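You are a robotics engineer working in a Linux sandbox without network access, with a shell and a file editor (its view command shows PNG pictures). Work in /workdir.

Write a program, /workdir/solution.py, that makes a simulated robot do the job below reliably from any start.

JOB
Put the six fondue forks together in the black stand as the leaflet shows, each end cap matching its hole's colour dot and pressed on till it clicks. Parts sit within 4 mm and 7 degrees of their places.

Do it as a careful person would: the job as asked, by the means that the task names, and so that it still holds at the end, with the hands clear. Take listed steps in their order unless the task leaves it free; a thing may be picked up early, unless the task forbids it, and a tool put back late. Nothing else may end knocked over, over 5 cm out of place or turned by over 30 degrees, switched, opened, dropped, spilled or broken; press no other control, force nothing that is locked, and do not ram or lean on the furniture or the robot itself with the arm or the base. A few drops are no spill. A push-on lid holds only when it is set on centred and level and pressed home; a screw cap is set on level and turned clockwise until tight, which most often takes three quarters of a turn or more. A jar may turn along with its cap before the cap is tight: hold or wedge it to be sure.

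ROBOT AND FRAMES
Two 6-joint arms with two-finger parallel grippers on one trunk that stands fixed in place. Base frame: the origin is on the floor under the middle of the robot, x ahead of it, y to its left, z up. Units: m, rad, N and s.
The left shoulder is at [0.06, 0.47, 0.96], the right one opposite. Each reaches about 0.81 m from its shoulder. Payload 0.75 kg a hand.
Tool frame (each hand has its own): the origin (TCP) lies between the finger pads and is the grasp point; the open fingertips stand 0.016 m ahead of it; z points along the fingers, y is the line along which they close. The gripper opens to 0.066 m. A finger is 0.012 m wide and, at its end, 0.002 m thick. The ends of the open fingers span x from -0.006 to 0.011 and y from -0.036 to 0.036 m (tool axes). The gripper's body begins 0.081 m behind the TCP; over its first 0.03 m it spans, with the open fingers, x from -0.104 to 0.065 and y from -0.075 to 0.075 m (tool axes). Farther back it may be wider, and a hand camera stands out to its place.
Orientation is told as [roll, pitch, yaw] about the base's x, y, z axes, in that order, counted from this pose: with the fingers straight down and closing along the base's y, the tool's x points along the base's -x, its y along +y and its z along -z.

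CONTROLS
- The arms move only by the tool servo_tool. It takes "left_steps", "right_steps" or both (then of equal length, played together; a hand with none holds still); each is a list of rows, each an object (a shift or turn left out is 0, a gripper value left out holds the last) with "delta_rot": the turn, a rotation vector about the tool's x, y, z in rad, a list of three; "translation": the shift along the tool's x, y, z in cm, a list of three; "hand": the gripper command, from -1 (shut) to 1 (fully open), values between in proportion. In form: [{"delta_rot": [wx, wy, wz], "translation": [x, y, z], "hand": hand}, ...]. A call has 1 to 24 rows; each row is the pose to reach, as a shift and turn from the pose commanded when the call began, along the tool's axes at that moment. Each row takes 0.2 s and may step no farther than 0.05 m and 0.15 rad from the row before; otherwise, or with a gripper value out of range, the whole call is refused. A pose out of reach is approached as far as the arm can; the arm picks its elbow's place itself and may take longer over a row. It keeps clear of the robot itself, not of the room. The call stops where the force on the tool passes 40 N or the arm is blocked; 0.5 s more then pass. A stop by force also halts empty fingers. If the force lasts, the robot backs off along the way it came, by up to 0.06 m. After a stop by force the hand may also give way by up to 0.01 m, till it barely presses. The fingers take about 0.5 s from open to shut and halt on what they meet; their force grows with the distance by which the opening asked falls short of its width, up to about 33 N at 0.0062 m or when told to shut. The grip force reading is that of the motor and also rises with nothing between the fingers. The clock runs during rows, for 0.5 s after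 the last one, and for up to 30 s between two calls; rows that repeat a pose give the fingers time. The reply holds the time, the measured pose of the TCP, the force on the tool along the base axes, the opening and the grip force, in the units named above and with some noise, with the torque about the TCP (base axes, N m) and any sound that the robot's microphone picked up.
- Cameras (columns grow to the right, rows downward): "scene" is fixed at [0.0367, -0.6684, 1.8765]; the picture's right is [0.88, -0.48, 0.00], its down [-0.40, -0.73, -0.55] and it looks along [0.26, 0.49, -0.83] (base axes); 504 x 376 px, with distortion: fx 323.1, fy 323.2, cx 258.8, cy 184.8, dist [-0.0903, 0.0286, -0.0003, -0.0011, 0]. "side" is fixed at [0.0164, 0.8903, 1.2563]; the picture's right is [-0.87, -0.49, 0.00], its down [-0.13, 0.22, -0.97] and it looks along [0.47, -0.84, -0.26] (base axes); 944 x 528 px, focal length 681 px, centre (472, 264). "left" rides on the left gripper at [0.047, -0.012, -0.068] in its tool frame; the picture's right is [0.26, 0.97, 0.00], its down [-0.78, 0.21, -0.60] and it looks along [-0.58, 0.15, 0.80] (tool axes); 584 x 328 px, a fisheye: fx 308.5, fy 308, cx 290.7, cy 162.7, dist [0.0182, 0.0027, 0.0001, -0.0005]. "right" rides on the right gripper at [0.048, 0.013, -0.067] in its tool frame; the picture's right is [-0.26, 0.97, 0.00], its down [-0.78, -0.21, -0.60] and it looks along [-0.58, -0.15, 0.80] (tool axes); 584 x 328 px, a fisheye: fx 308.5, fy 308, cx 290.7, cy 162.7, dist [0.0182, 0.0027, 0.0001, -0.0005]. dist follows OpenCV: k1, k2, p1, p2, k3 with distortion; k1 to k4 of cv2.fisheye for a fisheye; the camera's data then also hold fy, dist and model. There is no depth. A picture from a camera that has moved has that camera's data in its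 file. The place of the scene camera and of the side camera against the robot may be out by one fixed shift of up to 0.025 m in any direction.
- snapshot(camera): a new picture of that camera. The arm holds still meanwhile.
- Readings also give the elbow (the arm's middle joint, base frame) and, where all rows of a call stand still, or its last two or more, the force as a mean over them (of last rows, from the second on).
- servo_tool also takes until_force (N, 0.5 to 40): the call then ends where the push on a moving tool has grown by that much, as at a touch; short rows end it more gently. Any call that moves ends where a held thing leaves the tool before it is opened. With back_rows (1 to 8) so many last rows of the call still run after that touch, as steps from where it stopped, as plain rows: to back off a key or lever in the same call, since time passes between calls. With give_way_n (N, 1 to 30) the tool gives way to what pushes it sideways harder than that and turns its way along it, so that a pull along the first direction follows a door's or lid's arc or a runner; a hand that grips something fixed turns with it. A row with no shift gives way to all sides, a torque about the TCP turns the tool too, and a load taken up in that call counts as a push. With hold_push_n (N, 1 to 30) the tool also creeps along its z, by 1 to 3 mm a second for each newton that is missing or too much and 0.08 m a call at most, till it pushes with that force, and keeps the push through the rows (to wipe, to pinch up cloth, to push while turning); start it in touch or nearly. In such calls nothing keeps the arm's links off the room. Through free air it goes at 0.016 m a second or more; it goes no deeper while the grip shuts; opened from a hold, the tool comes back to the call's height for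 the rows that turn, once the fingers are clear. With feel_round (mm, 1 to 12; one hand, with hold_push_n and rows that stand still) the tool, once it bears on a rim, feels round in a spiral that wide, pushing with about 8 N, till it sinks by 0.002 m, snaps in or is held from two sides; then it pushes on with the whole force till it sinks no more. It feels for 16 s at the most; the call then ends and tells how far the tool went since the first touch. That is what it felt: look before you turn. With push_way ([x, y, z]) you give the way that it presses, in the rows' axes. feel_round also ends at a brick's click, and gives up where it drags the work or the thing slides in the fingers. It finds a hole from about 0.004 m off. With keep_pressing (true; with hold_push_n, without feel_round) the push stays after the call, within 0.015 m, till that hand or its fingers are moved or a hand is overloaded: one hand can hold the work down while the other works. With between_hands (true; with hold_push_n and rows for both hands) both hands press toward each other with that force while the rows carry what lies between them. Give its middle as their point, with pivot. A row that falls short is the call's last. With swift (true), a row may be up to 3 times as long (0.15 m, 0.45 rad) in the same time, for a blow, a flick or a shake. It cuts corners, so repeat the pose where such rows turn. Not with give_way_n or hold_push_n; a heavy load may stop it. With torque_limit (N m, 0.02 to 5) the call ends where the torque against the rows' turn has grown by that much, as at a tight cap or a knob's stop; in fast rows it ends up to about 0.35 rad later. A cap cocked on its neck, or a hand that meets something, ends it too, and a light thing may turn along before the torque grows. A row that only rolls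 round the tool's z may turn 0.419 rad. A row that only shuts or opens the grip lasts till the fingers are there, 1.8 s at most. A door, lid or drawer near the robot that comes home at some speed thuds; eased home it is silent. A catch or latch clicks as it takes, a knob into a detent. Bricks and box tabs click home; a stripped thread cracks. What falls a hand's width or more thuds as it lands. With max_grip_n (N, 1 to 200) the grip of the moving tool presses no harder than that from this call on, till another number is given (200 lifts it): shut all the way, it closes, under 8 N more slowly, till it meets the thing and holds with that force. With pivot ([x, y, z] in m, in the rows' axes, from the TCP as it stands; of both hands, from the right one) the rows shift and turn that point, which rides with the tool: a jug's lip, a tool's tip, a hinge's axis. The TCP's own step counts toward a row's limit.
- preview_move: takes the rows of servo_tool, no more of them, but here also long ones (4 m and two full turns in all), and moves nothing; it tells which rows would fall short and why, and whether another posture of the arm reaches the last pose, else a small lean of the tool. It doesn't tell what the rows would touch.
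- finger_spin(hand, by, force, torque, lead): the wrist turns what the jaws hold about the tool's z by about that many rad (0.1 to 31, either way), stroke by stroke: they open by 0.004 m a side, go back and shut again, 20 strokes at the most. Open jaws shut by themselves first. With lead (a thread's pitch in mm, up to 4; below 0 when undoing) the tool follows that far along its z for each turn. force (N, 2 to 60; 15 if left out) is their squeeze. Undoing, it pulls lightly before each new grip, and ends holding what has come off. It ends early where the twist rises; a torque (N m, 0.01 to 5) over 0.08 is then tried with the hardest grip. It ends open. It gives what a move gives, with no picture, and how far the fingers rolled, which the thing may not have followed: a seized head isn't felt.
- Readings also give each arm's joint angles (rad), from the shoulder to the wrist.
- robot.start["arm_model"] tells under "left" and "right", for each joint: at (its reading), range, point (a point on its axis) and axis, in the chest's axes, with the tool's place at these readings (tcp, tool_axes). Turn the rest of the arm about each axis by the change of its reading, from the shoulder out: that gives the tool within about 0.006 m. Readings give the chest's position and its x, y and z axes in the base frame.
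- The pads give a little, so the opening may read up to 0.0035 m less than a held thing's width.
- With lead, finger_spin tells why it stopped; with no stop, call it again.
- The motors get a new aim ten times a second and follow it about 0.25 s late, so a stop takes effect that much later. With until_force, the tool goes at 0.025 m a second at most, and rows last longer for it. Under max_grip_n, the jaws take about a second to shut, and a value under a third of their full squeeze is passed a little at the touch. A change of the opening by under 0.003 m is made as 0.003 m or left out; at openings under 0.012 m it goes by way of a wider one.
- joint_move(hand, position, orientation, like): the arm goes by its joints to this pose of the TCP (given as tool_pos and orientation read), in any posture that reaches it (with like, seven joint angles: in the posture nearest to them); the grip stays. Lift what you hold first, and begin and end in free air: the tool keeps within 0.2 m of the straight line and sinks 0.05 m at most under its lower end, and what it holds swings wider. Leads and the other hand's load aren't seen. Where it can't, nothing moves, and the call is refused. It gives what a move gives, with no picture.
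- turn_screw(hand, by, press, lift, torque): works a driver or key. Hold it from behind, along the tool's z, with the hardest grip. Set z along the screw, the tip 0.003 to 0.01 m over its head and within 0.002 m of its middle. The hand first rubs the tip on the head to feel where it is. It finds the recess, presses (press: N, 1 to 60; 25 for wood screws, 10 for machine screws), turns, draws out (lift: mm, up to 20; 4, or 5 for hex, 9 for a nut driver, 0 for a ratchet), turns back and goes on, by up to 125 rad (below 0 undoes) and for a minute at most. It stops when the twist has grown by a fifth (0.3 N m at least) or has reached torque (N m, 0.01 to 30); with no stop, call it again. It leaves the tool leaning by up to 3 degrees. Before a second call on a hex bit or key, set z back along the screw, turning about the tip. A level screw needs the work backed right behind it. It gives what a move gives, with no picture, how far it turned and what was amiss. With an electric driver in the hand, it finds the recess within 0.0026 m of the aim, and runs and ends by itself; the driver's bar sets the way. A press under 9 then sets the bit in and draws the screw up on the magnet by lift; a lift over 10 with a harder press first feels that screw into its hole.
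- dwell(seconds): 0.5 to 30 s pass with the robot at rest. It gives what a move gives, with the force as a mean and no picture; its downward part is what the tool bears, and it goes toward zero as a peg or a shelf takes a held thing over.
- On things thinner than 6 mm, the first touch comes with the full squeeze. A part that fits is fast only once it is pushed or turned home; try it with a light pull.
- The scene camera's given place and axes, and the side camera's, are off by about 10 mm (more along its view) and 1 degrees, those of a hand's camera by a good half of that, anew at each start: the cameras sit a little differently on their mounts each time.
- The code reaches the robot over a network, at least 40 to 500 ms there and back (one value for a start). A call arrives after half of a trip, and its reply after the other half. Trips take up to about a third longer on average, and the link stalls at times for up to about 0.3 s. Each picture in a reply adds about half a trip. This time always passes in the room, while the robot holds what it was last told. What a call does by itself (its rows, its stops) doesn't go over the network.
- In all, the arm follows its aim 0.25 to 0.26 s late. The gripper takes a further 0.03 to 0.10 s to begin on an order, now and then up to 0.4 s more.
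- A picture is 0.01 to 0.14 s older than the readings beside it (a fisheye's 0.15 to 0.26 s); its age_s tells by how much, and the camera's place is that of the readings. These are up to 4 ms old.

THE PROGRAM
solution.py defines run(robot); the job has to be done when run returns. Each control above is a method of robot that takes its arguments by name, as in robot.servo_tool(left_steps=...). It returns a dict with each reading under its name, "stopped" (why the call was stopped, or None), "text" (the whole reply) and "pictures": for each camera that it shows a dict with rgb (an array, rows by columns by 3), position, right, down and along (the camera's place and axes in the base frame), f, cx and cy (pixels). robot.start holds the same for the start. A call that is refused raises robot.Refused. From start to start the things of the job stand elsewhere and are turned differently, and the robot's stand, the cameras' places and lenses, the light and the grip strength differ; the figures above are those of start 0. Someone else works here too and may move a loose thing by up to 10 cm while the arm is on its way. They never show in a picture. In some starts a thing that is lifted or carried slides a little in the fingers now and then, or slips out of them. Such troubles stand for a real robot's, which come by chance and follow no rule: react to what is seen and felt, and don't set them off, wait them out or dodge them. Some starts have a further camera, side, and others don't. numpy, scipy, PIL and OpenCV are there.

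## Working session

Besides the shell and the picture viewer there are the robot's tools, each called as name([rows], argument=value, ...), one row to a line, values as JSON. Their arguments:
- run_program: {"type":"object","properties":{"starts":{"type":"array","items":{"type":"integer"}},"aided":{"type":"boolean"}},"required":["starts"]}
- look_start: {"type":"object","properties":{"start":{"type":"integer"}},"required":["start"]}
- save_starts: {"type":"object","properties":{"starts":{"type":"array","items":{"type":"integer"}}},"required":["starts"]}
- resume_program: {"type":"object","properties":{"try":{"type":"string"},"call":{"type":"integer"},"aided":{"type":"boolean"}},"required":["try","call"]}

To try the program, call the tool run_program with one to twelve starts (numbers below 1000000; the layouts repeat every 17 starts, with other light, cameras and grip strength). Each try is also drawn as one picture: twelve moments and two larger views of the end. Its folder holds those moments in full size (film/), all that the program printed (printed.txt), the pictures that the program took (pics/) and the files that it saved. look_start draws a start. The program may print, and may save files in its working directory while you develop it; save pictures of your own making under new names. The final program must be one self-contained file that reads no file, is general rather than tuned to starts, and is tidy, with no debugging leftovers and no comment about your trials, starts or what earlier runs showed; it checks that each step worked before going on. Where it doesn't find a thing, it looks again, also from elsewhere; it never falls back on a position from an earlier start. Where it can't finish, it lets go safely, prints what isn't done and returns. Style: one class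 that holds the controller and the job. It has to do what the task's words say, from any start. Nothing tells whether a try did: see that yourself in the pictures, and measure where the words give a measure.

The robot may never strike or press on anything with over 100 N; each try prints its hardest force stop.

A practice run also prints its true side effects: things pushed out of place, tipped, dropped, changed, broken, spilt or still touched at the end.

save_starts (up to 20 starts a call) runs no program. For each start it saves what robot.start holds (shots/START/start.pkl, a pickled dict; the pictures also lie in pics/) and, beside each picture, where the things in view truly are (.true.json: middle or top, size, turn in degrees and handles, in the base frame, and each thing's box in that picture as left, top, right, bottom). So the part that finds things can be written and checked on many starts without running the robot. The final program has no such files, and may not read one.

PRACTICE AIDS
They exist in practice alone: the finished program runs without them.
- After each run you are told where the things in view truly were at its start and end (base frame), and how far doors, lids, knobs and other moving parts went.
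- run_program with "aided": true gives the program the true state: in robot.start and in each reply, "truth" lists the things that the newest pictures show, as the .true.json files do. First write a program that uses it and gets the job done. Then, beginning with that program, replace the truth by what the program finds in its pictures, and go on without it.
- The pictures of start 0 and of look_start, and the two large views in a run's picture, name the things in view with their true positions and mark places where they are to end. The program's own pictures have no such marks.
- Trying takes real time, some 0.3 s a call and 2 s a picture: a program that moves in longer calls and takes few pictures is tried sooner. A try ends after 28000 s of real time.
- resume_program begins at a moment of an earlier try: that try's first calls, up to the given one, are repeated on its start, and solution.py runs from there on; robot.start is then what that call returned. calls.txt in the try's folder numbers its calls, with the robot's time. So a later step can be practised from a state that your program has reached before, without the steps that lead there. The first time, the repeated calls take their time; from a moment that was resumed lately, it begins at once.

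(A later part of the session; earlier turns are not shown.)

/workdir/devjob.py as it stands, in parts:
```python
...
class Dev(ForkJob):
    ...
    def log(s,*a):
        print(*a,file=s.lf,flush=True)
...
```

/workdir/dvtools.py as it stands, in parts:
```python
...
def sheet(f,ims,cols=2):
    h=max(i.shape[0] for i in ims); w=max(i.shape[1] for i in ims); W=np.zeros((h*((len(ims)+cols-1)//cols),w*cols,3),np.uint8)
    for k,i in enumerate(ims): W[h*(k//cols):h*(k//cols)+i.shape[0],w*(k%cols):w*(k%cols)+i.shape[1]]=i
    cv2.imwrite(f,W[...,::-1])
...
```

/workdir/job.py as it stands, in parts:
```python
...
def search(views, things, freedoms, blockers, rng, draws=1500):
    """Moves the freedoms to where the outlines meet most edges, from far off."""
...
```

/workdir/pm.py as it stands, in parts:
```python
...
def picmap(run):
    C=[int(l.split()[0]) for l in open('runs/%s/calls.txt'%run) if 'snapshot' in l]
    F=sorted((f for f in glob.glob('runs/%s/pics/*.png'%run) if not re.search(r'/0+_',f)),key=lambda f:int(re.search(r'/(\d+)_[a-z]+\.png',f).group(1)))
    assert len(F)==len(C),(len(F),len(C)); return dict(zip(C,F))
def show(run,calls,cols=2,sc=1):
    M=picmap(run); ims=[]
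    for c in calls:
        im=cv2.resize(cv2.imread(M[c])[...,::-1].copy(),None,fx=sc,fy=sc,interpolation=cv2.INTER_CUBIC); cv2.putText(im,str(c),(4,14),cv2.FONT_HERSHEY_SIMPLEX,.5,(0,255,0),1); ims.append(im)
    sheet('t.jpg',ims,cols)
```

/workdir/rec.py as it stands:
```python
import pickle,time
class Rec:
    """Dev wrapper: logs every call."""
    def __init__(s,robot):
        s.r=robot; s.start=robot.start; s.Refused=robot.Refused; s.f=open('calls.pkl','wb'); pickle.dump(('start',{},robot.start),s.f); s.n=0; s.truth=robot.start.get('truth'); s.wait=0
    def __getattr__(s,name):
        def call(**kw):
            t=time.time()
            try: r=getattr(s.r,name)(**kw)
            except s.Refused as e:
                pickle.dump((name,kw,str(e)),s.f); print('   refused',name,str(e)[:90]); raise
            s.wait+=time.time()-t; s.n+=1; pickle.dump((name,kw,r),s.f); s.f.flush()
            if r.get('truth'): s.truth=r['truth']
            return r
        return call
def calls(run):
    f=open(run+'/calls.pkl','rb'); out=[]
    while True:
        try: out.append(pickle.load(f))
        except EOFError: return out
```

View /workdir/runs/022_start114/film.png

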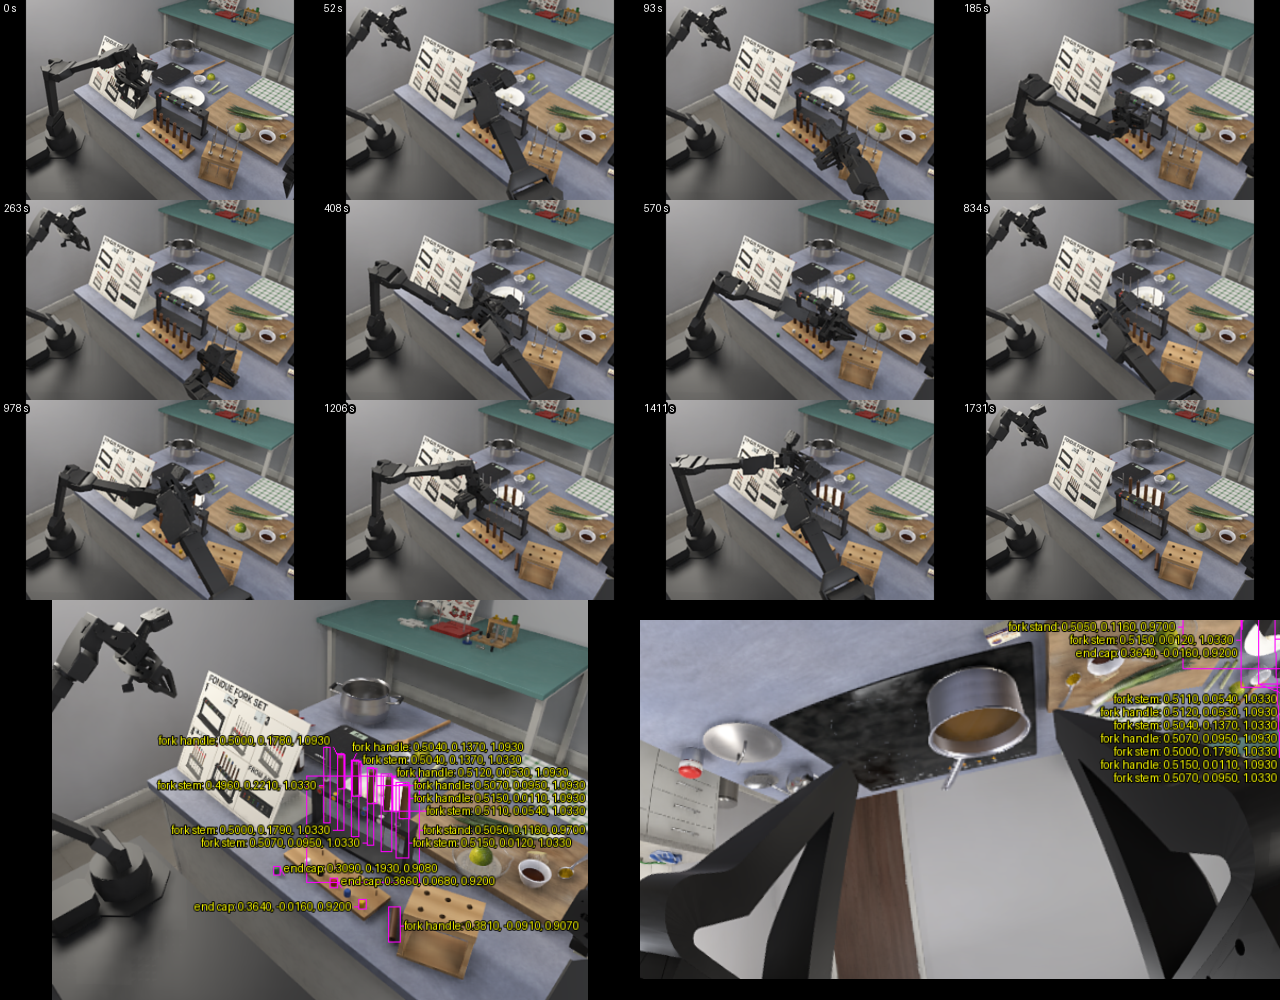

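View /workdir/runs/022_start116/film.png

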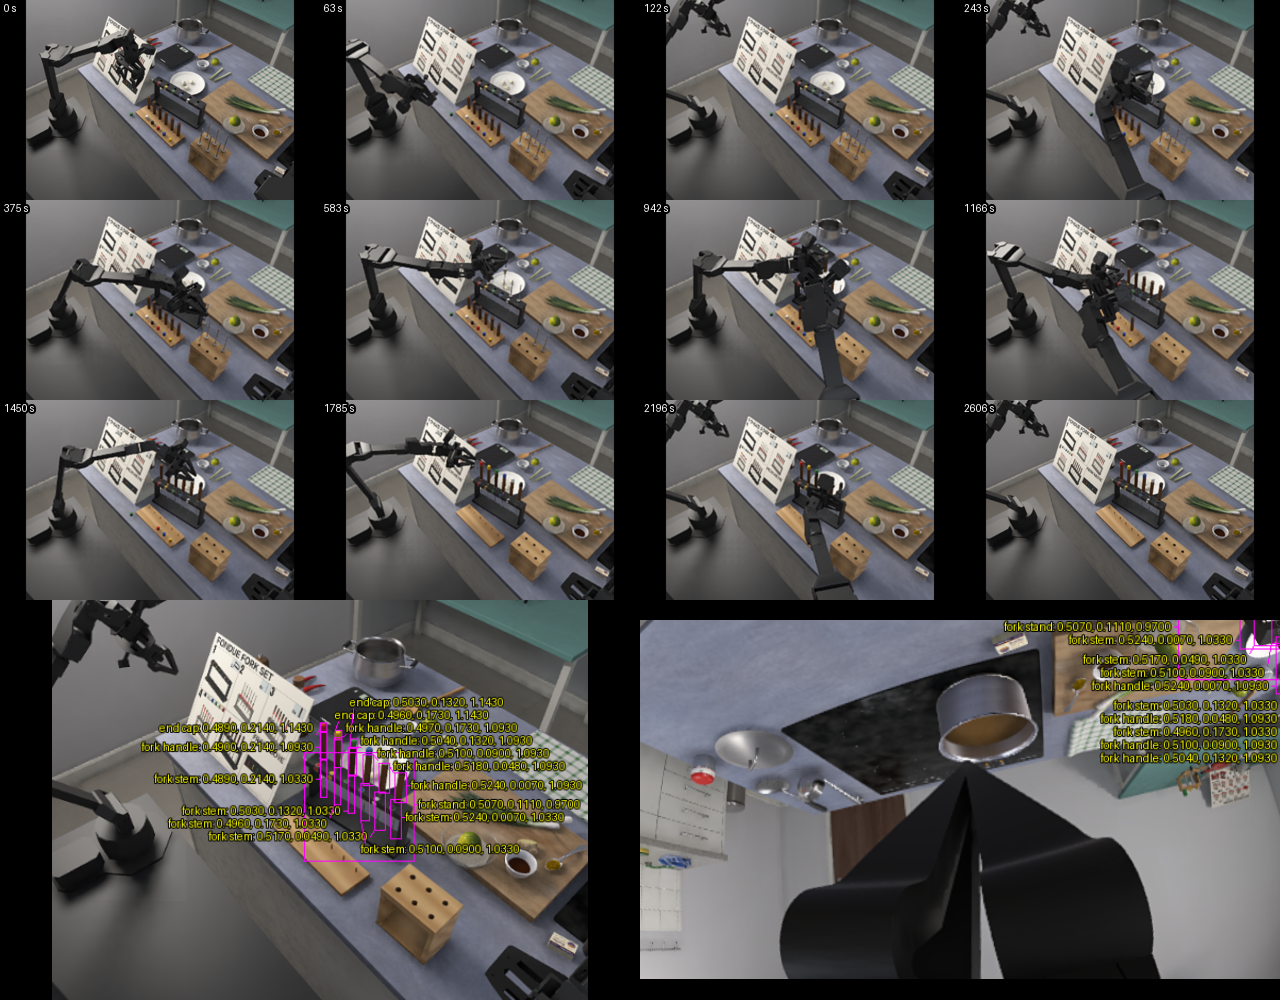

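```bash
cd /workdir; cat pm.py; cat devjob.py; cat stub_full.py; cat ld.py; cat dvtools.py; ls runs/022_start114 runs/022_start116; head -c 1500 runs/022_start114/calls.txt
```

```text
import glob,re,json,cv2,numpy as np
from dvtools import sheet
def picmap(run):
    C=[int(l.split()[0]) for l in open('runs/%s/calls.txt'%run) if 'snapshot' in l]
    F=sorted((f for f in glob.glob('runs/%s/pics/*.png'%run) if not re.search(r'/0+_',f)),key=lambda f:int(re.search(r'/(\d+)_[a-z]+\.png',f).group(1)))
    assert len(F)==len(C),(len(F),len(C)); return dict(zip(C,F))
def show(run,calls,cols=2,sc=1):
    M=picmap(run); ims=[]
    for c in calls:
        im=cv2.resize(cv2.imread(M[c])[...,::-1].copy(),None,fx=sc,fy=sc,interpolation=cv2.INTER_CUBIC); cv2.putText(im,str(c),(4,14),cv2.FONT_HERSHEY_SIMPLEX,.5,(0,255,0),1); ims.append(im)
    sheet('t.jpg',ims,cols)
import sys,time,pickle,copy
from job import *
import job as J
from dvtools import *
from rec import *
def strip(v):
    v=copy.copy(v); v.fields={}; v.slopes=None; return v
class Dev(ForkJob):
    k=0; w=0; lazy=False
    def log(s,*a):
        print(*a,file=s.lf,flush=True)
    def __init__(s,robot):
        cv2.setNumThreads(1); s.t0=time.time(); s.lf=open('log.txt','w'); super().__init__(Rec(robot))
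    def dump(s,name,**kw):
        d={k:v for k,v in vars(s).items() if k not in('robot','lf','snap','failures')}
        def st(x): return [st(y) for y in x] if isinstance(x,list) else strip(x) if hasattr(x,'slopes') else x
        pickle.dump((d,{k:st(v) for k,v in kw.items()}),open(name+'.pkl','wb'))
    def save(s,name):
        s.dump(name); s.log('SAVED',name,'after call',s.robot.n)
    @classmethod
    def resume(cls,robot,f):
        s=cls.__new__(cls); vars(s).update(pickle.load(open(f,'rb'))[0]); cv2.setNumThreads(1); vars(s).setdefault('rack_home',None); vars(s).setdefault('searches',0); vars(s).setdefault('wood',np.array([.24,.25,1.3]))
        s.t0=time.time(); s.lf=open('log.txt','w'); s.robot=Rec(robot); s.failures=(RuntimeError,robot.Refused); return s
    def stamp(s): return '[%d c%d %ds/%ds]'%(s.k,s.robot.n,s.robot.wait,time.time()-s.t0)
    def truth_err(s,thing):
        T=s.robot.truth
        if not T or thing.kind not in PARTS: return ''
        nm={'stem':'fork stem','handle':'fork handle','cap':'end cap'}[thing.kind]; S=[t for t in T if t['name']=='fork stand']
        if S: s.ts=frame((*S[0]['centre'][:2],.9),S[0]['yaw']*DEG*Z)
        c=carry(s.ts@inv(s.stand.pose)@thing.pose,PARTS[thing.kind].middle*Z); C=[t for t in T if t['name']==nm]
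        if not C: return ''
        t=min(C,key=lambda t:norm(c-t['centre'])); return 'true-est %s tilt %s'%(((t['centre']-c)*1000).round(1),t['tilt']) if norm(c-t['centre'])<.03 else ''
    def survey(s):
        views=super().survey(); T=[t for t in s.things if len(t.shape.outline)]
        sheet('survey.jpg',[overlay(v,T,s.things,1,text='%.2f'%v.quality) for v in views],3); s.dump('survey',views=views)
        s.log(s.stamp(),'survey',[round(float(v.quality),2) for v in views],[(t.kind,round(float(t.quality),2)) for t in s.things if hasattr(t,'quality')])
        for h,a in s.arms.items(): s.log(h,a.offset/DEG)
        S=[t for t in s.robot.start.get('truth',[]) if t['name']=='fork stand']
        if S: s.ts=frame((*S[0]['centre'][:2],.9),S[0]['yaw']*DEG*Z)
        return views
    def plan(s,kind):
        m=super().plan(kind)
        if m is None: s.log('NO PLAN'); return m
        g=m.take
        s.log(s.stamp(),'PLAN',kind,m.hand,m.part.name,(place(m.part.pose)*1000).round(),'->',m.goal if np.ndim(m.goal)==0 else place(m.goal),'ease %.2f tilt %.0f h %.0f'%(m.ease,np.arcsin(-g[2,2])/DEG,carry(g,PAD)[2]*1000)); return m
    def spot(s,hand,part,shift):
        s.k+=1; snap=s.snap; V=[]; mid=lambda t:carry(t.pose,PARTS[t.kind].middle*Z if t.kind in PARTS else ZERO); p=mid(part).copy()
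        def snap2(h):
            v=snap(h); V.append(v); s.dump('%03d_spot'%s.k,view=v,part=part,hand=hand,shift=shift); return v
        s.snap=snap2
        try: r=super().spot(hand,part,shift)
        finally: del s.snap
        s.log(s.stamp(),' spot',part.kind,'q %.2f moved'%part.quality,((mid(part)-p)*1000).round(1),'FAIL' if part.quality<.4 else '',s.truth_err(part),s.hole_for(V,part) if part.kind=='cap' else '')
        sheet('%03d_spot.jpg'%s.k,[overlay(V[0],[t for t in s.things if len(t.shape.outline)],s.things,2)],1); return r
    def identify(s,views,kind,poses):
        s.k+=1; s.dump('%03d_find'%s.k,views=views,kind=kind,poses=poses); r=super().identify(views,kind,poses)
        s.log(s.stamp(),' identify',len(views),'%.2f'%views[-1].quality,[('%.2f'%p.quality,(middle_of(p)*1000).round().astype(int).tolist(),'L' if is_lying(p) else '',s.hole_for(views,p) if kind=='cap' else '') for p in r])
        sheet('%03d_find.jpg'%s.k,[overlay(views[-1],r,s.things,2)],1); return r
    def keep(s,part,seats):
        s.log('    keep',part.name,(middle_of(part)*1000).round(),'axis',part.pose[:3,2],getattr(part,'hole',''),s.truth_err(part)); super().keep(part,seats)
    def press(s,hand,point,target,forces):
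        if s.lazy and s.arms[hand].held and s.move.goal%2==0: forces=forces[:1]
        z=carry(s.tool(hand),point)[2]; n=s.robot.n; super().press(hand,point,target,forces)
        s.log('    press',s.clicked,'F',forces[max(0,s.robot.n-n-1)],'off',((carry(s.tool(hand),point)-target)*1000).round(1),'from %.1f'%((z-target[2])*1000),s.reading[hand+'_wrist_force'])
    def work_on(s,kind):
        s.w+=1; s.dump('w%02d'%s.w); s.log('w%02d call %d'%(s.w,s.robot.n))
        try: super().work_on(kind)
        except RuntimeError as e: s.log('    TROUBLE',e); raise
    def settle(s,hand,goal,point,tol):
        n=s.robot.n; e0=(carry(s.tool(hand),point)-carry(goal,point))*1000; super().settle(hand,goal,point,tol)
        s.log('    settle',e0.round(1),'->',((carry(s.tool(hand),point)-carry(goal,point))*1000).round(1),'ang %.2f'%(norm(twist(goal@inv(s.tool(hand)))[3:])/DEG),'n',s.robot.n-n)
    def set_opening(s,hand,w):
        super().set_opening(hand,w)
        if w==0: s.log('    grip %.1f mm %.0f N'%(s.opening(hand)*1000,s.reading[hand+'_gripper_force']))
    def measure(s,hand,hole,views):
        s.k+=1; arm=s.arms[hand]; part=arm.held; before=s.offset_from(hand,s.seat(part.kind,hole)); snap=s.snap
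        def snap2(h):
            v=snap(h); s.dump('%03d_meas'%s.k,hand=hand,hole=hole,views=views,own=v); return v
        s.snap=snap2
        try: own=super().measure(hand,hole,views)
        finally: del s.snap
        seat=s.seat(part.kind,hole); K=PARTS[part.kind]; mouth=carry(seat,(K.depth+K.end)*Z); V=views+[own]
        s.log(s.stamp(),' meas q',np.array([agreement([v],[part],s.things) for v in V]),'off',(before*1000).round(1),'->',(s.offset_from(hand,seat)*1000).round(1),'tilt %.1f seat %.1f'%(np.arccos(part.pose[2,2])/DEG,np.arccos(min(1,seat[2,2]))/DEG),
              'eyes',[(int(norm(place(v.pose)-mouth)*1000),int(np.arctan2(*(mouth-place(v.pose))[1::-1])/DEG),int(np.arcsin(unit(place(v.pose)-mouth)[2])/DEG)) for v in V],s.truth_err(part))
        T=[t for t in s.things if len(t.shape.outline)]
        sheet('%03d_meas.jpg'%s.k,[overlay(v,T,s.things,3,carry(part.pose,(K.end+K.middle)/2*Z) if v is not own else carry(s.tool(hand),PAD),(100,110)) for v in V],3); return own
    def lower(s,hand,seat,height,pace):
        r=super().lower(hand,seat,height,pace); s.log('    lower to %.0f:'%(height*1000),(s.offset_from(hand,seat)*1000).round(1),'F',s.reading[hand+'_wrist_force'],'w %.1f'%(s.opening(hand)*1000)); return r
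    def take_reply(s,reply):
        extra=[k for k in reply if not k.startswith(('left','right','chest')) and k not in('time_s','stopped','text','pictures','truth','stops so far','head pan, tilt')]
        for t in reply.get('truth') or []: pass
        if extra or reply['stopped']: s.log('    !!',reply['stopped'],{k:reply[k] for k in extra})
        super().take_reply(reply)
class Dropper(Dev):
    """Lets go of chosen parts on their way, to try the recovery."""
    def put(s,move):
        kind=move.part.kind; hand=move.hand; n=6-len(s.open_holes(kind))
        if (kind,n) in s.drops:
            share=s.drops.pop((kind,n)); K=PARTS[kind]
            above=frame((K.depth+HOVER)*Z)@s.seat(kind,move.goal)@move.put
            path=[s.joints(hand)]+s.route(hand,joints_for(hand,above)); t=share*(len(path)-1); i=min(int(t),len(path)-2)
            s.follow(hand,path[1:i+1]+[path[i]+(t-i)*(path[i+1]-path[i])],0.025,1)
            s.log('    DROP',kind,'at',(middle_of(move.part)*1000).round(),'share',share)
            s.set_opening(hand,K.width+6*MM); s.take_reply(s.robot.dwell(seconds=1.5)); s.set_opening(hand,0)
            raise RuntimeError('test drop')
        super().put(move)
    def find_parts(s,kind):
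        try: super().find_parts(kind)
        finally:
            nm={'stem':'fork stem','handle':'fork handle','cap':'end cap'}[kind]
            s.log('    TRUTH',[(t['centre'],t['tilt']) for t in s.robot.truth or [] if t['name']==nm and (t['tilt']>8 or kind=='cap')])
import sys; sys.path.insert(0,'/workdir')
import os; os.environ['OMP_NUM_THREADS']='1'; os.environ['OPENBLAS_NUM_THREADS']='1'
from devjob import *
import traceback
def run(robot):
    job=Dev(robot)
    try: job.run()
    except Exception: print(traceback.format_exc()[-500:])
    print(job.stamp())
from dv import *
from devjob import Dev
from rec import calls
def load(f):
    d,kw=pickle.load(open(f,'rb')); j=ForkJob.__new__(ForkJob); vars(j).update(d); vars(j).setdefault('rack_home',None); vars(j).setdefault('searches',0)
    import job as J
    def fix(t):
        if t.kind in PARTS: t.shape=PARTS[t.kind].shape
        elif t.kind in('stand','rack','board','leaflet','finger','gripper'): t.shape=getattr(J,t.kind.upper())
    for t in j.things+[kw[k] for k in kw if k=='part']: fix(t)
    for v in kw.values():
        for w in (v if isinstance(v,list) else [v]):
            if hasattr(w,'rgb'): revive([w])
    return j,Record(**kw)
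def same(j,part): return [t for t in j.things if t.name==part.name][0]
import numpy as np, cv2
import job as J
np.set_printoptions(precision=2,suppress=True,linewidth=190)
def overlay(view,things,blockers,sc=2,centre=None,half=(100,70),text=''):
    seen=J.trace(view,things,blockers) if things else J.Record(pixels=[]); rgb=view.rgb; o=np.zeros(2)
    if centre is not None:
        c=J.project(view,centre); o=np.clip(np.round(c-half),0,view.size-2*np.array(half)).astype(int); rgb=rgb[o[1]:o[1]+2*half[1],o[0]:o[0]+2*half[0]]
    im=cv2.resize(rgb,None,fx=sc,fy=sc,interpolation=cv2.INTER_CUBIC)
    for p in seen.pixels: cv2.circle(im,tuple(((p-o+.5)*sc-.5).round().astype(int).tolist()),1,(255,0,255),-1 if sc>2 else 0)
    cv2.putText(im,text,(4,14),cv2.FONT_HERSHEY_SIMPLEX,.5,(0,255,0),1)
    return im
def sheet(f,ims,cols=2):
    h=max(i.shape[0] for i in ims); w=max(i.shape[1] for i in ims); W=np.zeros((h*((len(ims)+cols-1)//cols),w*cols,3),np.uint8)
    for k,i in enumerate(ims): W[h*(k//cols):h*(k//cols)+i.shape[0],w*(k%cols):w*(k%cols)+i.shape[1]]=i
    cv2.imwrite(f,W[...,::-1])
def picpose(pic):
    T=np.eye(4); u,s,vt=np.linalg.svd(np.array([pic['right'],pic['down'],pic['along']]).T); T[:3,:3]=u@vt; T[:3,3]=pic['position']; return T
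def readpose(h,r):
    return J.frame(r[h+'_tool_pos'],J.Rotation.from_euler('xyz',r[h+'_orientation']).as_rotvec())@J.FINGERS_DOWN
def revive(views):
    for v in views:
        v.slopes=J.read_view('',dict(rgb=v.rgb,f=1,fy=1,dist=[0]*4,cx=0,cy=0)).slopes; v.fields={}
    return views
runs/022_start114:
calls.txt
film
film.png
pics
printed.txt
solution.py

runs/022_start116:
calls.txt
film
film.png
pics
printed.txt
solution.py
1 0.9 s joint_move
2 3.7 s servo_tool
3 5.4 s dwell
4 5.5 s snapshot
5 7.2 s joint_move
6 9.1 s servo_tool
7 10.7 s dwell
8 10.9 s snapshot
9 15.3 s servo_tool
10 17.0 s dwell
11 17.1 s snapshot
12 25.2 s servo_tool
13 26.8 s dwell
14 27.0 s snapshot
15 32.3 s servo_tool
16 34.0 s dwell
17 34.1 s snapshot
18 40.1 s servo_tool
19 41.8 s dwell
20 42.0 s snapshot
21 46.7 s servo_tool
22 52.4 s servo_tool
23 54.0 s dwell
24 54.2 s snapshot
25 64.6 s servo_tool
26 70.1 s servo_tool
27 73.5 s servo_tool
28 75.2 s dwell
29 75.3 s snapshot
30 81.9 s servo_tool
31 87.4 s servo_tool
32 91.0 s servo_tool
33 92.7 s dwell
34 92.8 s snapshot
35 98.1 s servo_tool
36 99.8 s dwell
37 99.9 s snapshot
38 104.8 s servo_tool
39 106.7 s servo_tool
40 108.3 s dwell
41 108.5 s snapshot
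42 110.9 s servo_tool
43 112.6 s dwell
44 112.8 s snapshot
45 116.8 s servo_tool
46 118.9 s servo_tool
47 120.6 s dwell
48 120.7 s snapshot
49 123.0 s servo_tool
50 124.6 s dwell
51 124.8 s snapshot
52 129.0 s servo_tool
53 164.6 s servo_tool
54 170.1 s servo_tool
55 171.6 s servo_tool
56 173.2 s dwell
57 173.4 s snapshot
58 179.8 s servo_tool
59 185.2 s servo_tool
60 187.3 s servo_tool
61 188.9 s dwell
62 189.1 s snapshot
63 195.6 s servo_tool
64 201.0 s servo_tool
65 202.1 s servo_tool
66 203.7 s dwell
67 203.9 s snapshot
68 210.0 s servo_tool
69 212.1 s servo_tool
70 217.0 s servo_tool
71 218.6 s dwell
72 218.8 s snapshot
73 221.7 s servo_tool
74 223.4 s dwell
75 223.5 s snapshot
76 228.5 s servo_tool
77 230.1 s dw
```

```bash
cd /workdir; python3 -c "
from pm import *
for r,a,b in (('022_start114',850,1500),('022_start116',1200,2700)):
    M=picmap(r); T={int(l.split()[0]):float(l.split()[1]) for l in open('runs/%s/calls.txt'%r)}
    print(r,' '.join('%d:%d%s'%(c,T[c],M[c].split('_')[-1][0]) for c in M if a<T[c]<b))
"
```

```text
022_start114 355:883l 358:890l 360:892r 370:913r 377:933l 387:954r 390:961r 392:963l 405:985l 410:1001l 421:1023r 424:1029r 426:1031l 436:1050l 441:1065r 455:1094l 458:1100l 460:1102r 485:1140r 490:1163l 495:1182r 499:1199l 502:1206l 505:1213l 509:1231r 515:1252l 525:1272r 528:1278r 530:1280l 541:1300l 546:1314l 555:1333r 558:1338r 560:1340l 570:1359l 576:1377l 586:1407r 589:1412r 591:1414l 603:1435l 607:1451r 610:1464r 613:1478r 616:1490r
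022_start116 555:1203r 557:1205l 568:1223l 574:1236l 578:1251r 582:1261l 586:1294l 597:1312r 601:1323r 603:1324l 618:1371l 627:1393r 631:1402r 633:1404l 657:1461l 667:1480r 671:1489r 673:1491l 692:1538l 704:1558r 707:1564r 709:1566l 727:1610l 738:1633r 741:1639r 743:1641l 761:1682l 771:1701r 774:1705r 776:1707l 800:1744r 820:1785l 840:1820l 858:1857r 878:1898l 881:1905l 886:1918r 905:1956l 908:1963l 914:1976r 934:2015l 937:2022l 940:2028l 943:2040l 948:2053r 967:2092l 970:2099l 973:2105l 976:2115l 983:2132r 1002:2170l 1005:2179l 1011:2197r 1030:2236l 1033:2242l 1040:2259r 1065:2300l 1068:2308l 1072:2316l 1091:2352l 1094:2360l 1100:2377r 1122:2417l 1125:2425l 1130:2438r 1150:2476l 1153:2484l 1156:2489l 1159:2498l 1165:2513r 1185:2552l 1188:2559l 1193:2572r
```

```bash
cd /workdir; python3 -c "
from pm import *
show('022_start114',[441,455,458,460,485,490,495,499,502,505],2)
"; cp t.jpg t1.jpg; python3 -c "
from pm import *
show('022_start116',[586,597,601,603,618,858,878,881,886,905],2)
"; sed -n 455,492p runs/022_start114/calls.txt | tr '\n' ';'
```

```text
455 1094.8 s snapshot;456 1098.5 s servo_tool;457 1100.1 s dwell;458 1100.3 s snapshot;459 1102.1 s dwell;460 1102.2 s snapshot;461 1105.2 s servo_tool;462 1106.1 s joint_move;463 1106.9 s joint_move;464 1107.8 s joint_move;465 1108.7 s joint_move;466 1109.6 s joint_move;467 1110.5 s joint_move;468 1111.3 s joint_move;469 1113.6 s servo_tool;470 1115.2 s servo_tool;471 1116.7 s servo_tool;472 1117.6 s joint_move;473 1119.7 s servo_tool;474 1121.3 s servo_tool;475 1123.0 s servo_tool;476 1123.8 s joint_move;477 1124.7 s joint_move;478 1127.0 s servo_tool;479 1129.9 s servo_tool;480 1133.1 s servo_tool;481 1134.6 s servo_tool;482 1136.2 s servo_tool;483 1139.1 s servo_tool;484 1140.8 s dwell;485 1140.9 s snapshot;486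 1145.8 s servo_tool;487 1153.9 s servo_tool;488 1161.9 s servo_tool;489 1163.5 s dwell;490 1163.7 s snapshot;491 1175.1 s servo_tool;492 1178.8 s servo_tool;
```

View /workdir/t1.jpg

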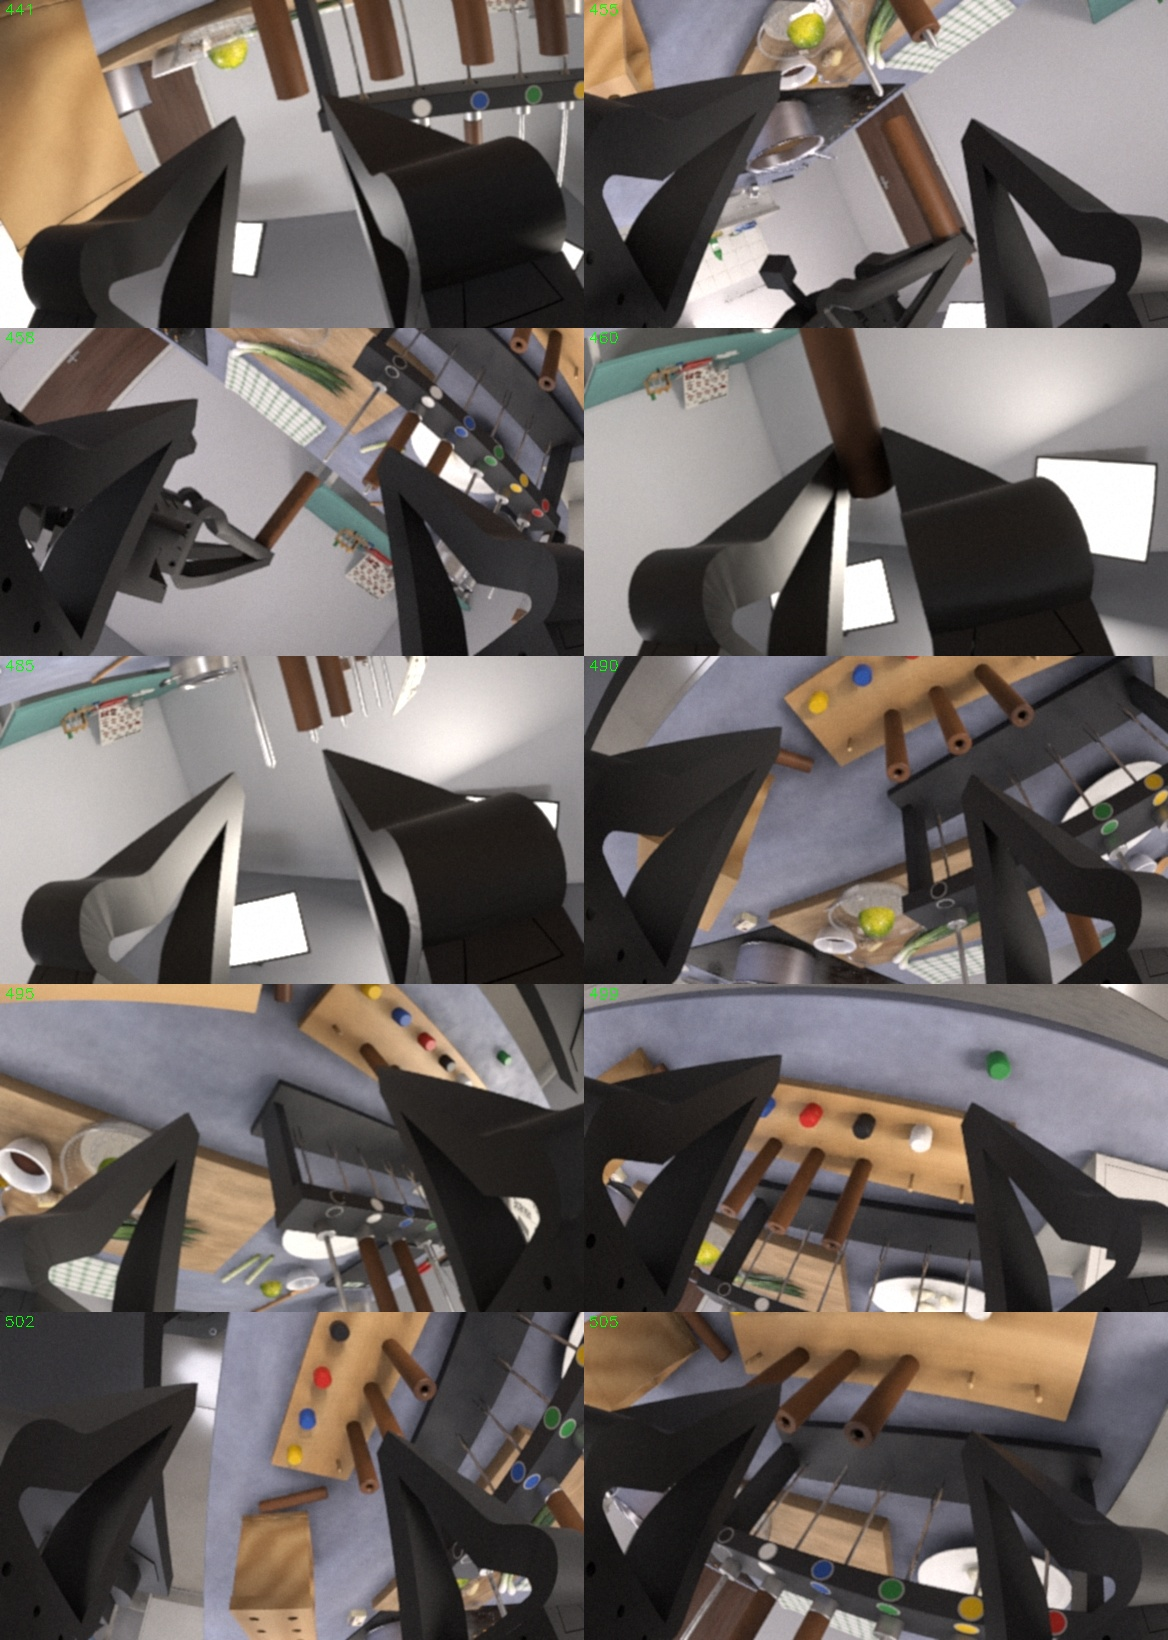

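View /workdir/t.jpg

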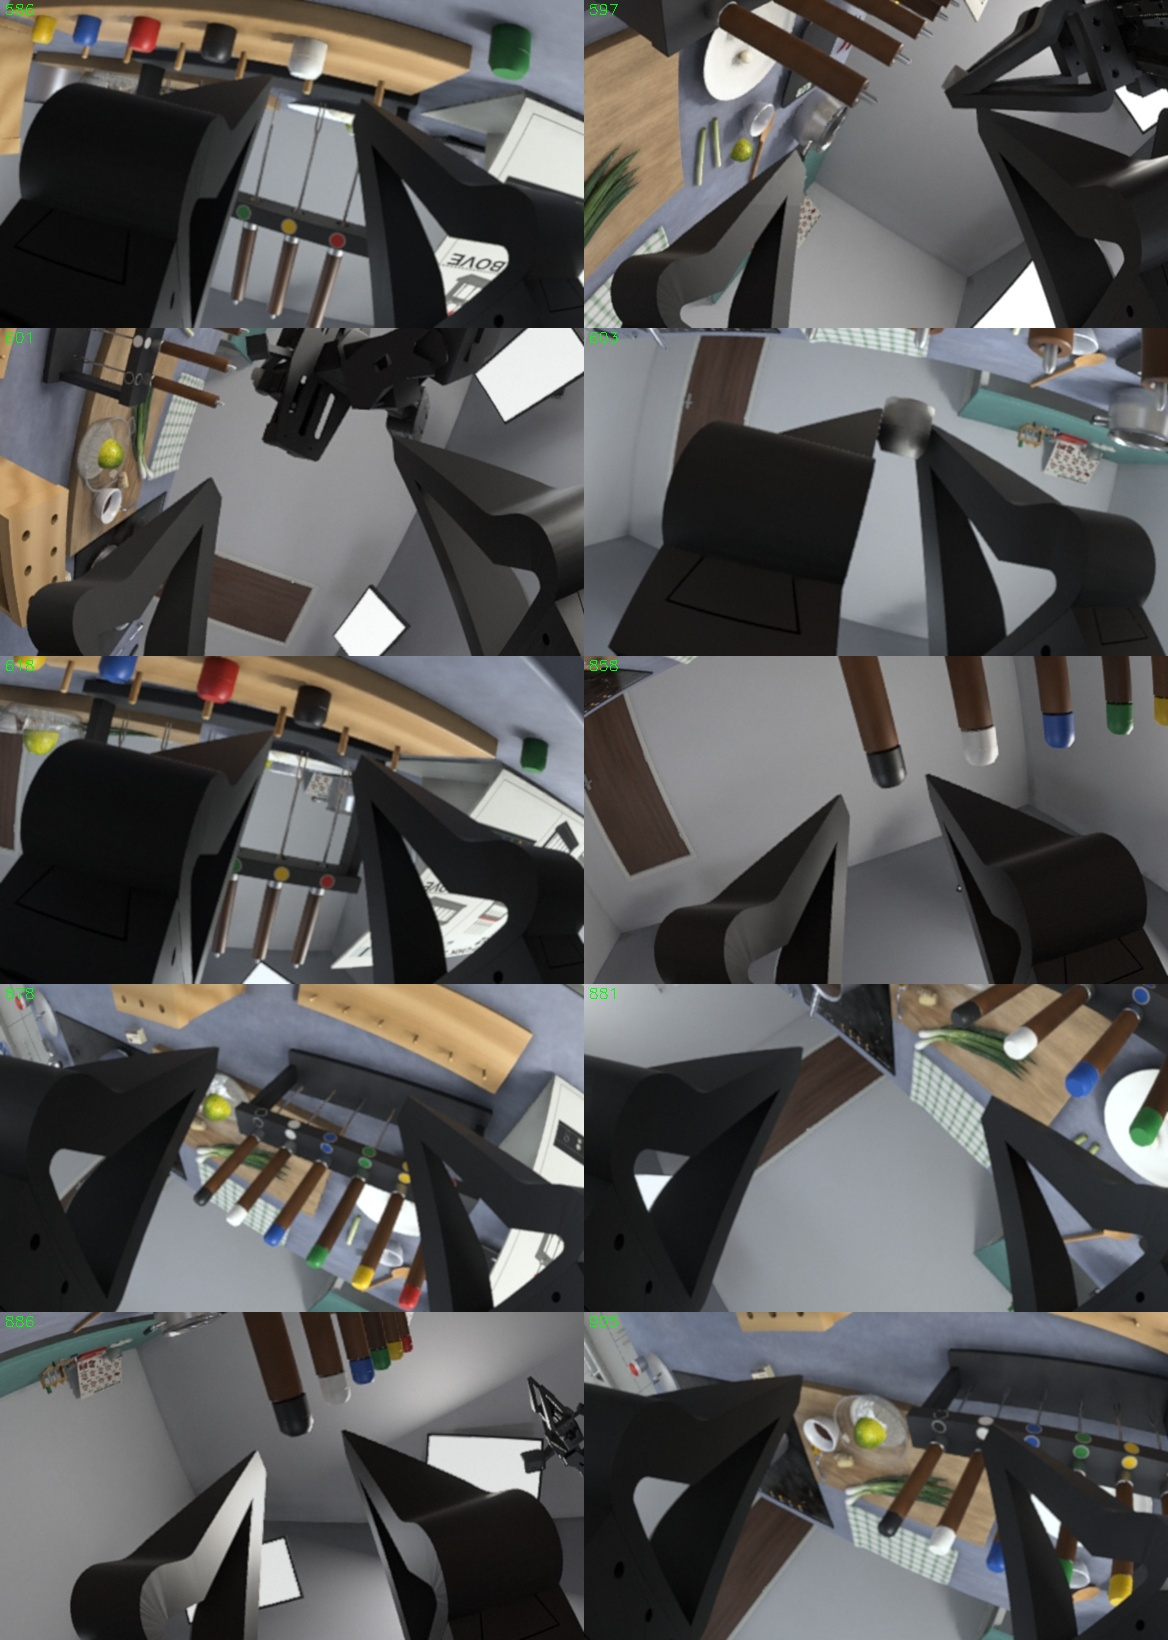

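```bash
cd /workdir; python3 -c "
from pm import *
M=picmap('022_start116'); ims=[]
for c in (800,820,840,858,886,1193):
    im=cv2.imread(M[c])[20:160,200:490,::-1].copy(); im=cv2.resize(np.clip(255*(im/255.)**0.7,0,255).astype(np.uint8),None,fx=2.4,fy=2.4,interpolation=cv2.INTER_CUBIC); cv2.putText(im,str(c),(4,14),cv2.FONT_HERSHEY_SIMPLEX,.5,(0,255,0),1); ims.append(im)
sheet('t.jpg',ims,2)
"; sed -n 618,658p runs/022_start116/calls.txt | tr '\n' ';'; cat rec.py; cat runs/022_start116/printed.txt | head -3
```

```text
618 1371.9 s snapshot;619 1375.1 s servo_tool;620 1375.9 s joint_move;621 1377.5 s servo_tool;622 1379.0 s servo_tool;623 1384.7 s servo_tool;624 1387.5 s servo_tool;625 1391.3 s servo_tool;626 1392.9 s dwell;627 1393.0 s snapshot;628 1398.8 s servo_tool;629 1401.1 s servo_tool;630 1402.7 s dwell;631 1402.8 s snapshot;632 1404.5 s dwell;633 1404.5 s snapshot;634 1407.2 s servo_tool;635 1408.0 s joint_move;636 1408.8 s joint_move;637 1409.6 s joint_move;638 1410.3 s joint_move;639 1411.2 s joint_move;640 1412.0 s joint_move;641 1412.7 s joint_move;642 1414.7 s servo_tool;643 1416.7 s servo_tool;644 1418.1 s servo_tool;645 1419.5 s servo_tool;646 1420.8 s servo_tool;647 1422.2 s servo_tool;648 1425.2 s servo_tool;649 1426.6 s servo_tool;650 1429.4 s servo_tool;651 1450.2 s servo_tool;652 1451.5 s servo_tool;653 1457.0 s servo_tool;654 1459.2 s servo_tool;655 1460.0 s joint_move;656 1461.5 s dwell;657 1461.6 s snapshot;658 1464.7 s servo_tool;import pickle,time
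class Rec:
    """Dev wrapper: logs every call."""
    def __init__(s,robot):
        s.r=robot; s.start=robot.start; s.Refused=robot.Refused; s.f=open('calls.pkl','wb'); pickle.dump(('start',{},robot.start),s.f); s.n=0; s.truth=robot.start.get('truth'); s.wait=0
    def __getattr__(s,name):
        def call(**kw):
            t=time.time()
            try: r=getattr(s.r,name)(**kw)
            except s.Refused as e:
                pickle.dump((name,kw,str(e)),s.f); print('   refused',name,str(e)[:90]); raise
            s.wait+=time.time()-t; s.n+=1; pickle.dump((name,kw,r),s.f); s.f.flush()
            if r.get('truth'): s.truth=r['truth']
            return r
        return call
def calls(run):
    f=open(run+'/calls.pkl','rb'); out=[]
    while True:
        try: out.append(pickle.load(f))
        except EOFError: return out
Trying again: a cap does not click.
Trying again: a cap does not click.
Trying again: a cap does not click.
```

View /workdir/t.jpg

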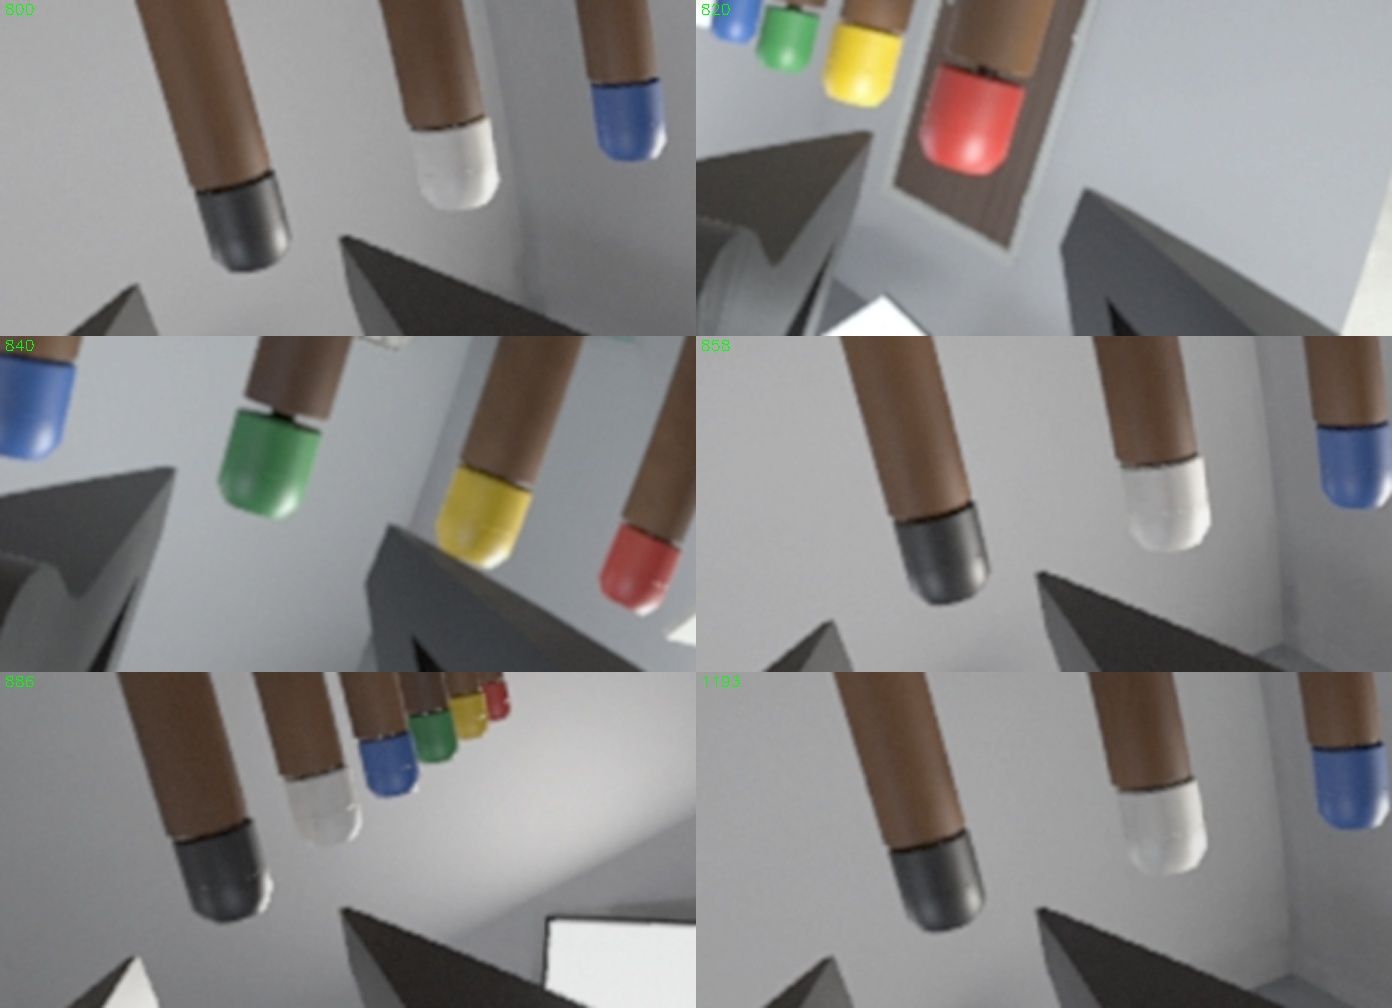

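```bash
cd /workdir; mkdir -p keep; cp job.py keep/job_v021.py; cp -r src keep/src_v021; cp stub_full.py solution.py; python3 - <<'E'
import glob,re,collections
# how often a part stood on the rim in logged runs, and which attempt got it on
cnt=collections.Counter()
for f in sorted(glob.glob('runs/01[4-9]_*/log.txt')):
    kind=None; n=0
    for l in open(f):
        m=re.search(r'PLAN (\w+)',l)
        if m:
            if kind: cnt[kind,n]+=1
            kind=m.group(1); n=0
        m=re.match(r'\s+lower to (-?\d+)',l)
        if m and kind and int(m.group(1))=={'stem':107,'handle':82,'cap':-1}[kind]: n+=1
    if kind: cnt[kind,n]+=1
print(sorted(cnt.items()))
E
```

```text
[(('cap', 0), 46), (('cap', 1), 116), (('cap', 2), 4), (('cap', 3), 2), (('cap', 4), 1), (('handle', 0), 3), (('handle', 1), 152), (('handle', 2), 2), (('handle', 3), 1), (('stem', 0), 8), (('stem', 1), 214), (('stem', 2), 14), (('stem', 3), 2), (('stem', 4), 4), (('stem', 5), 1), (('stem', 7), 1), (('stem', 10), 1)]
```

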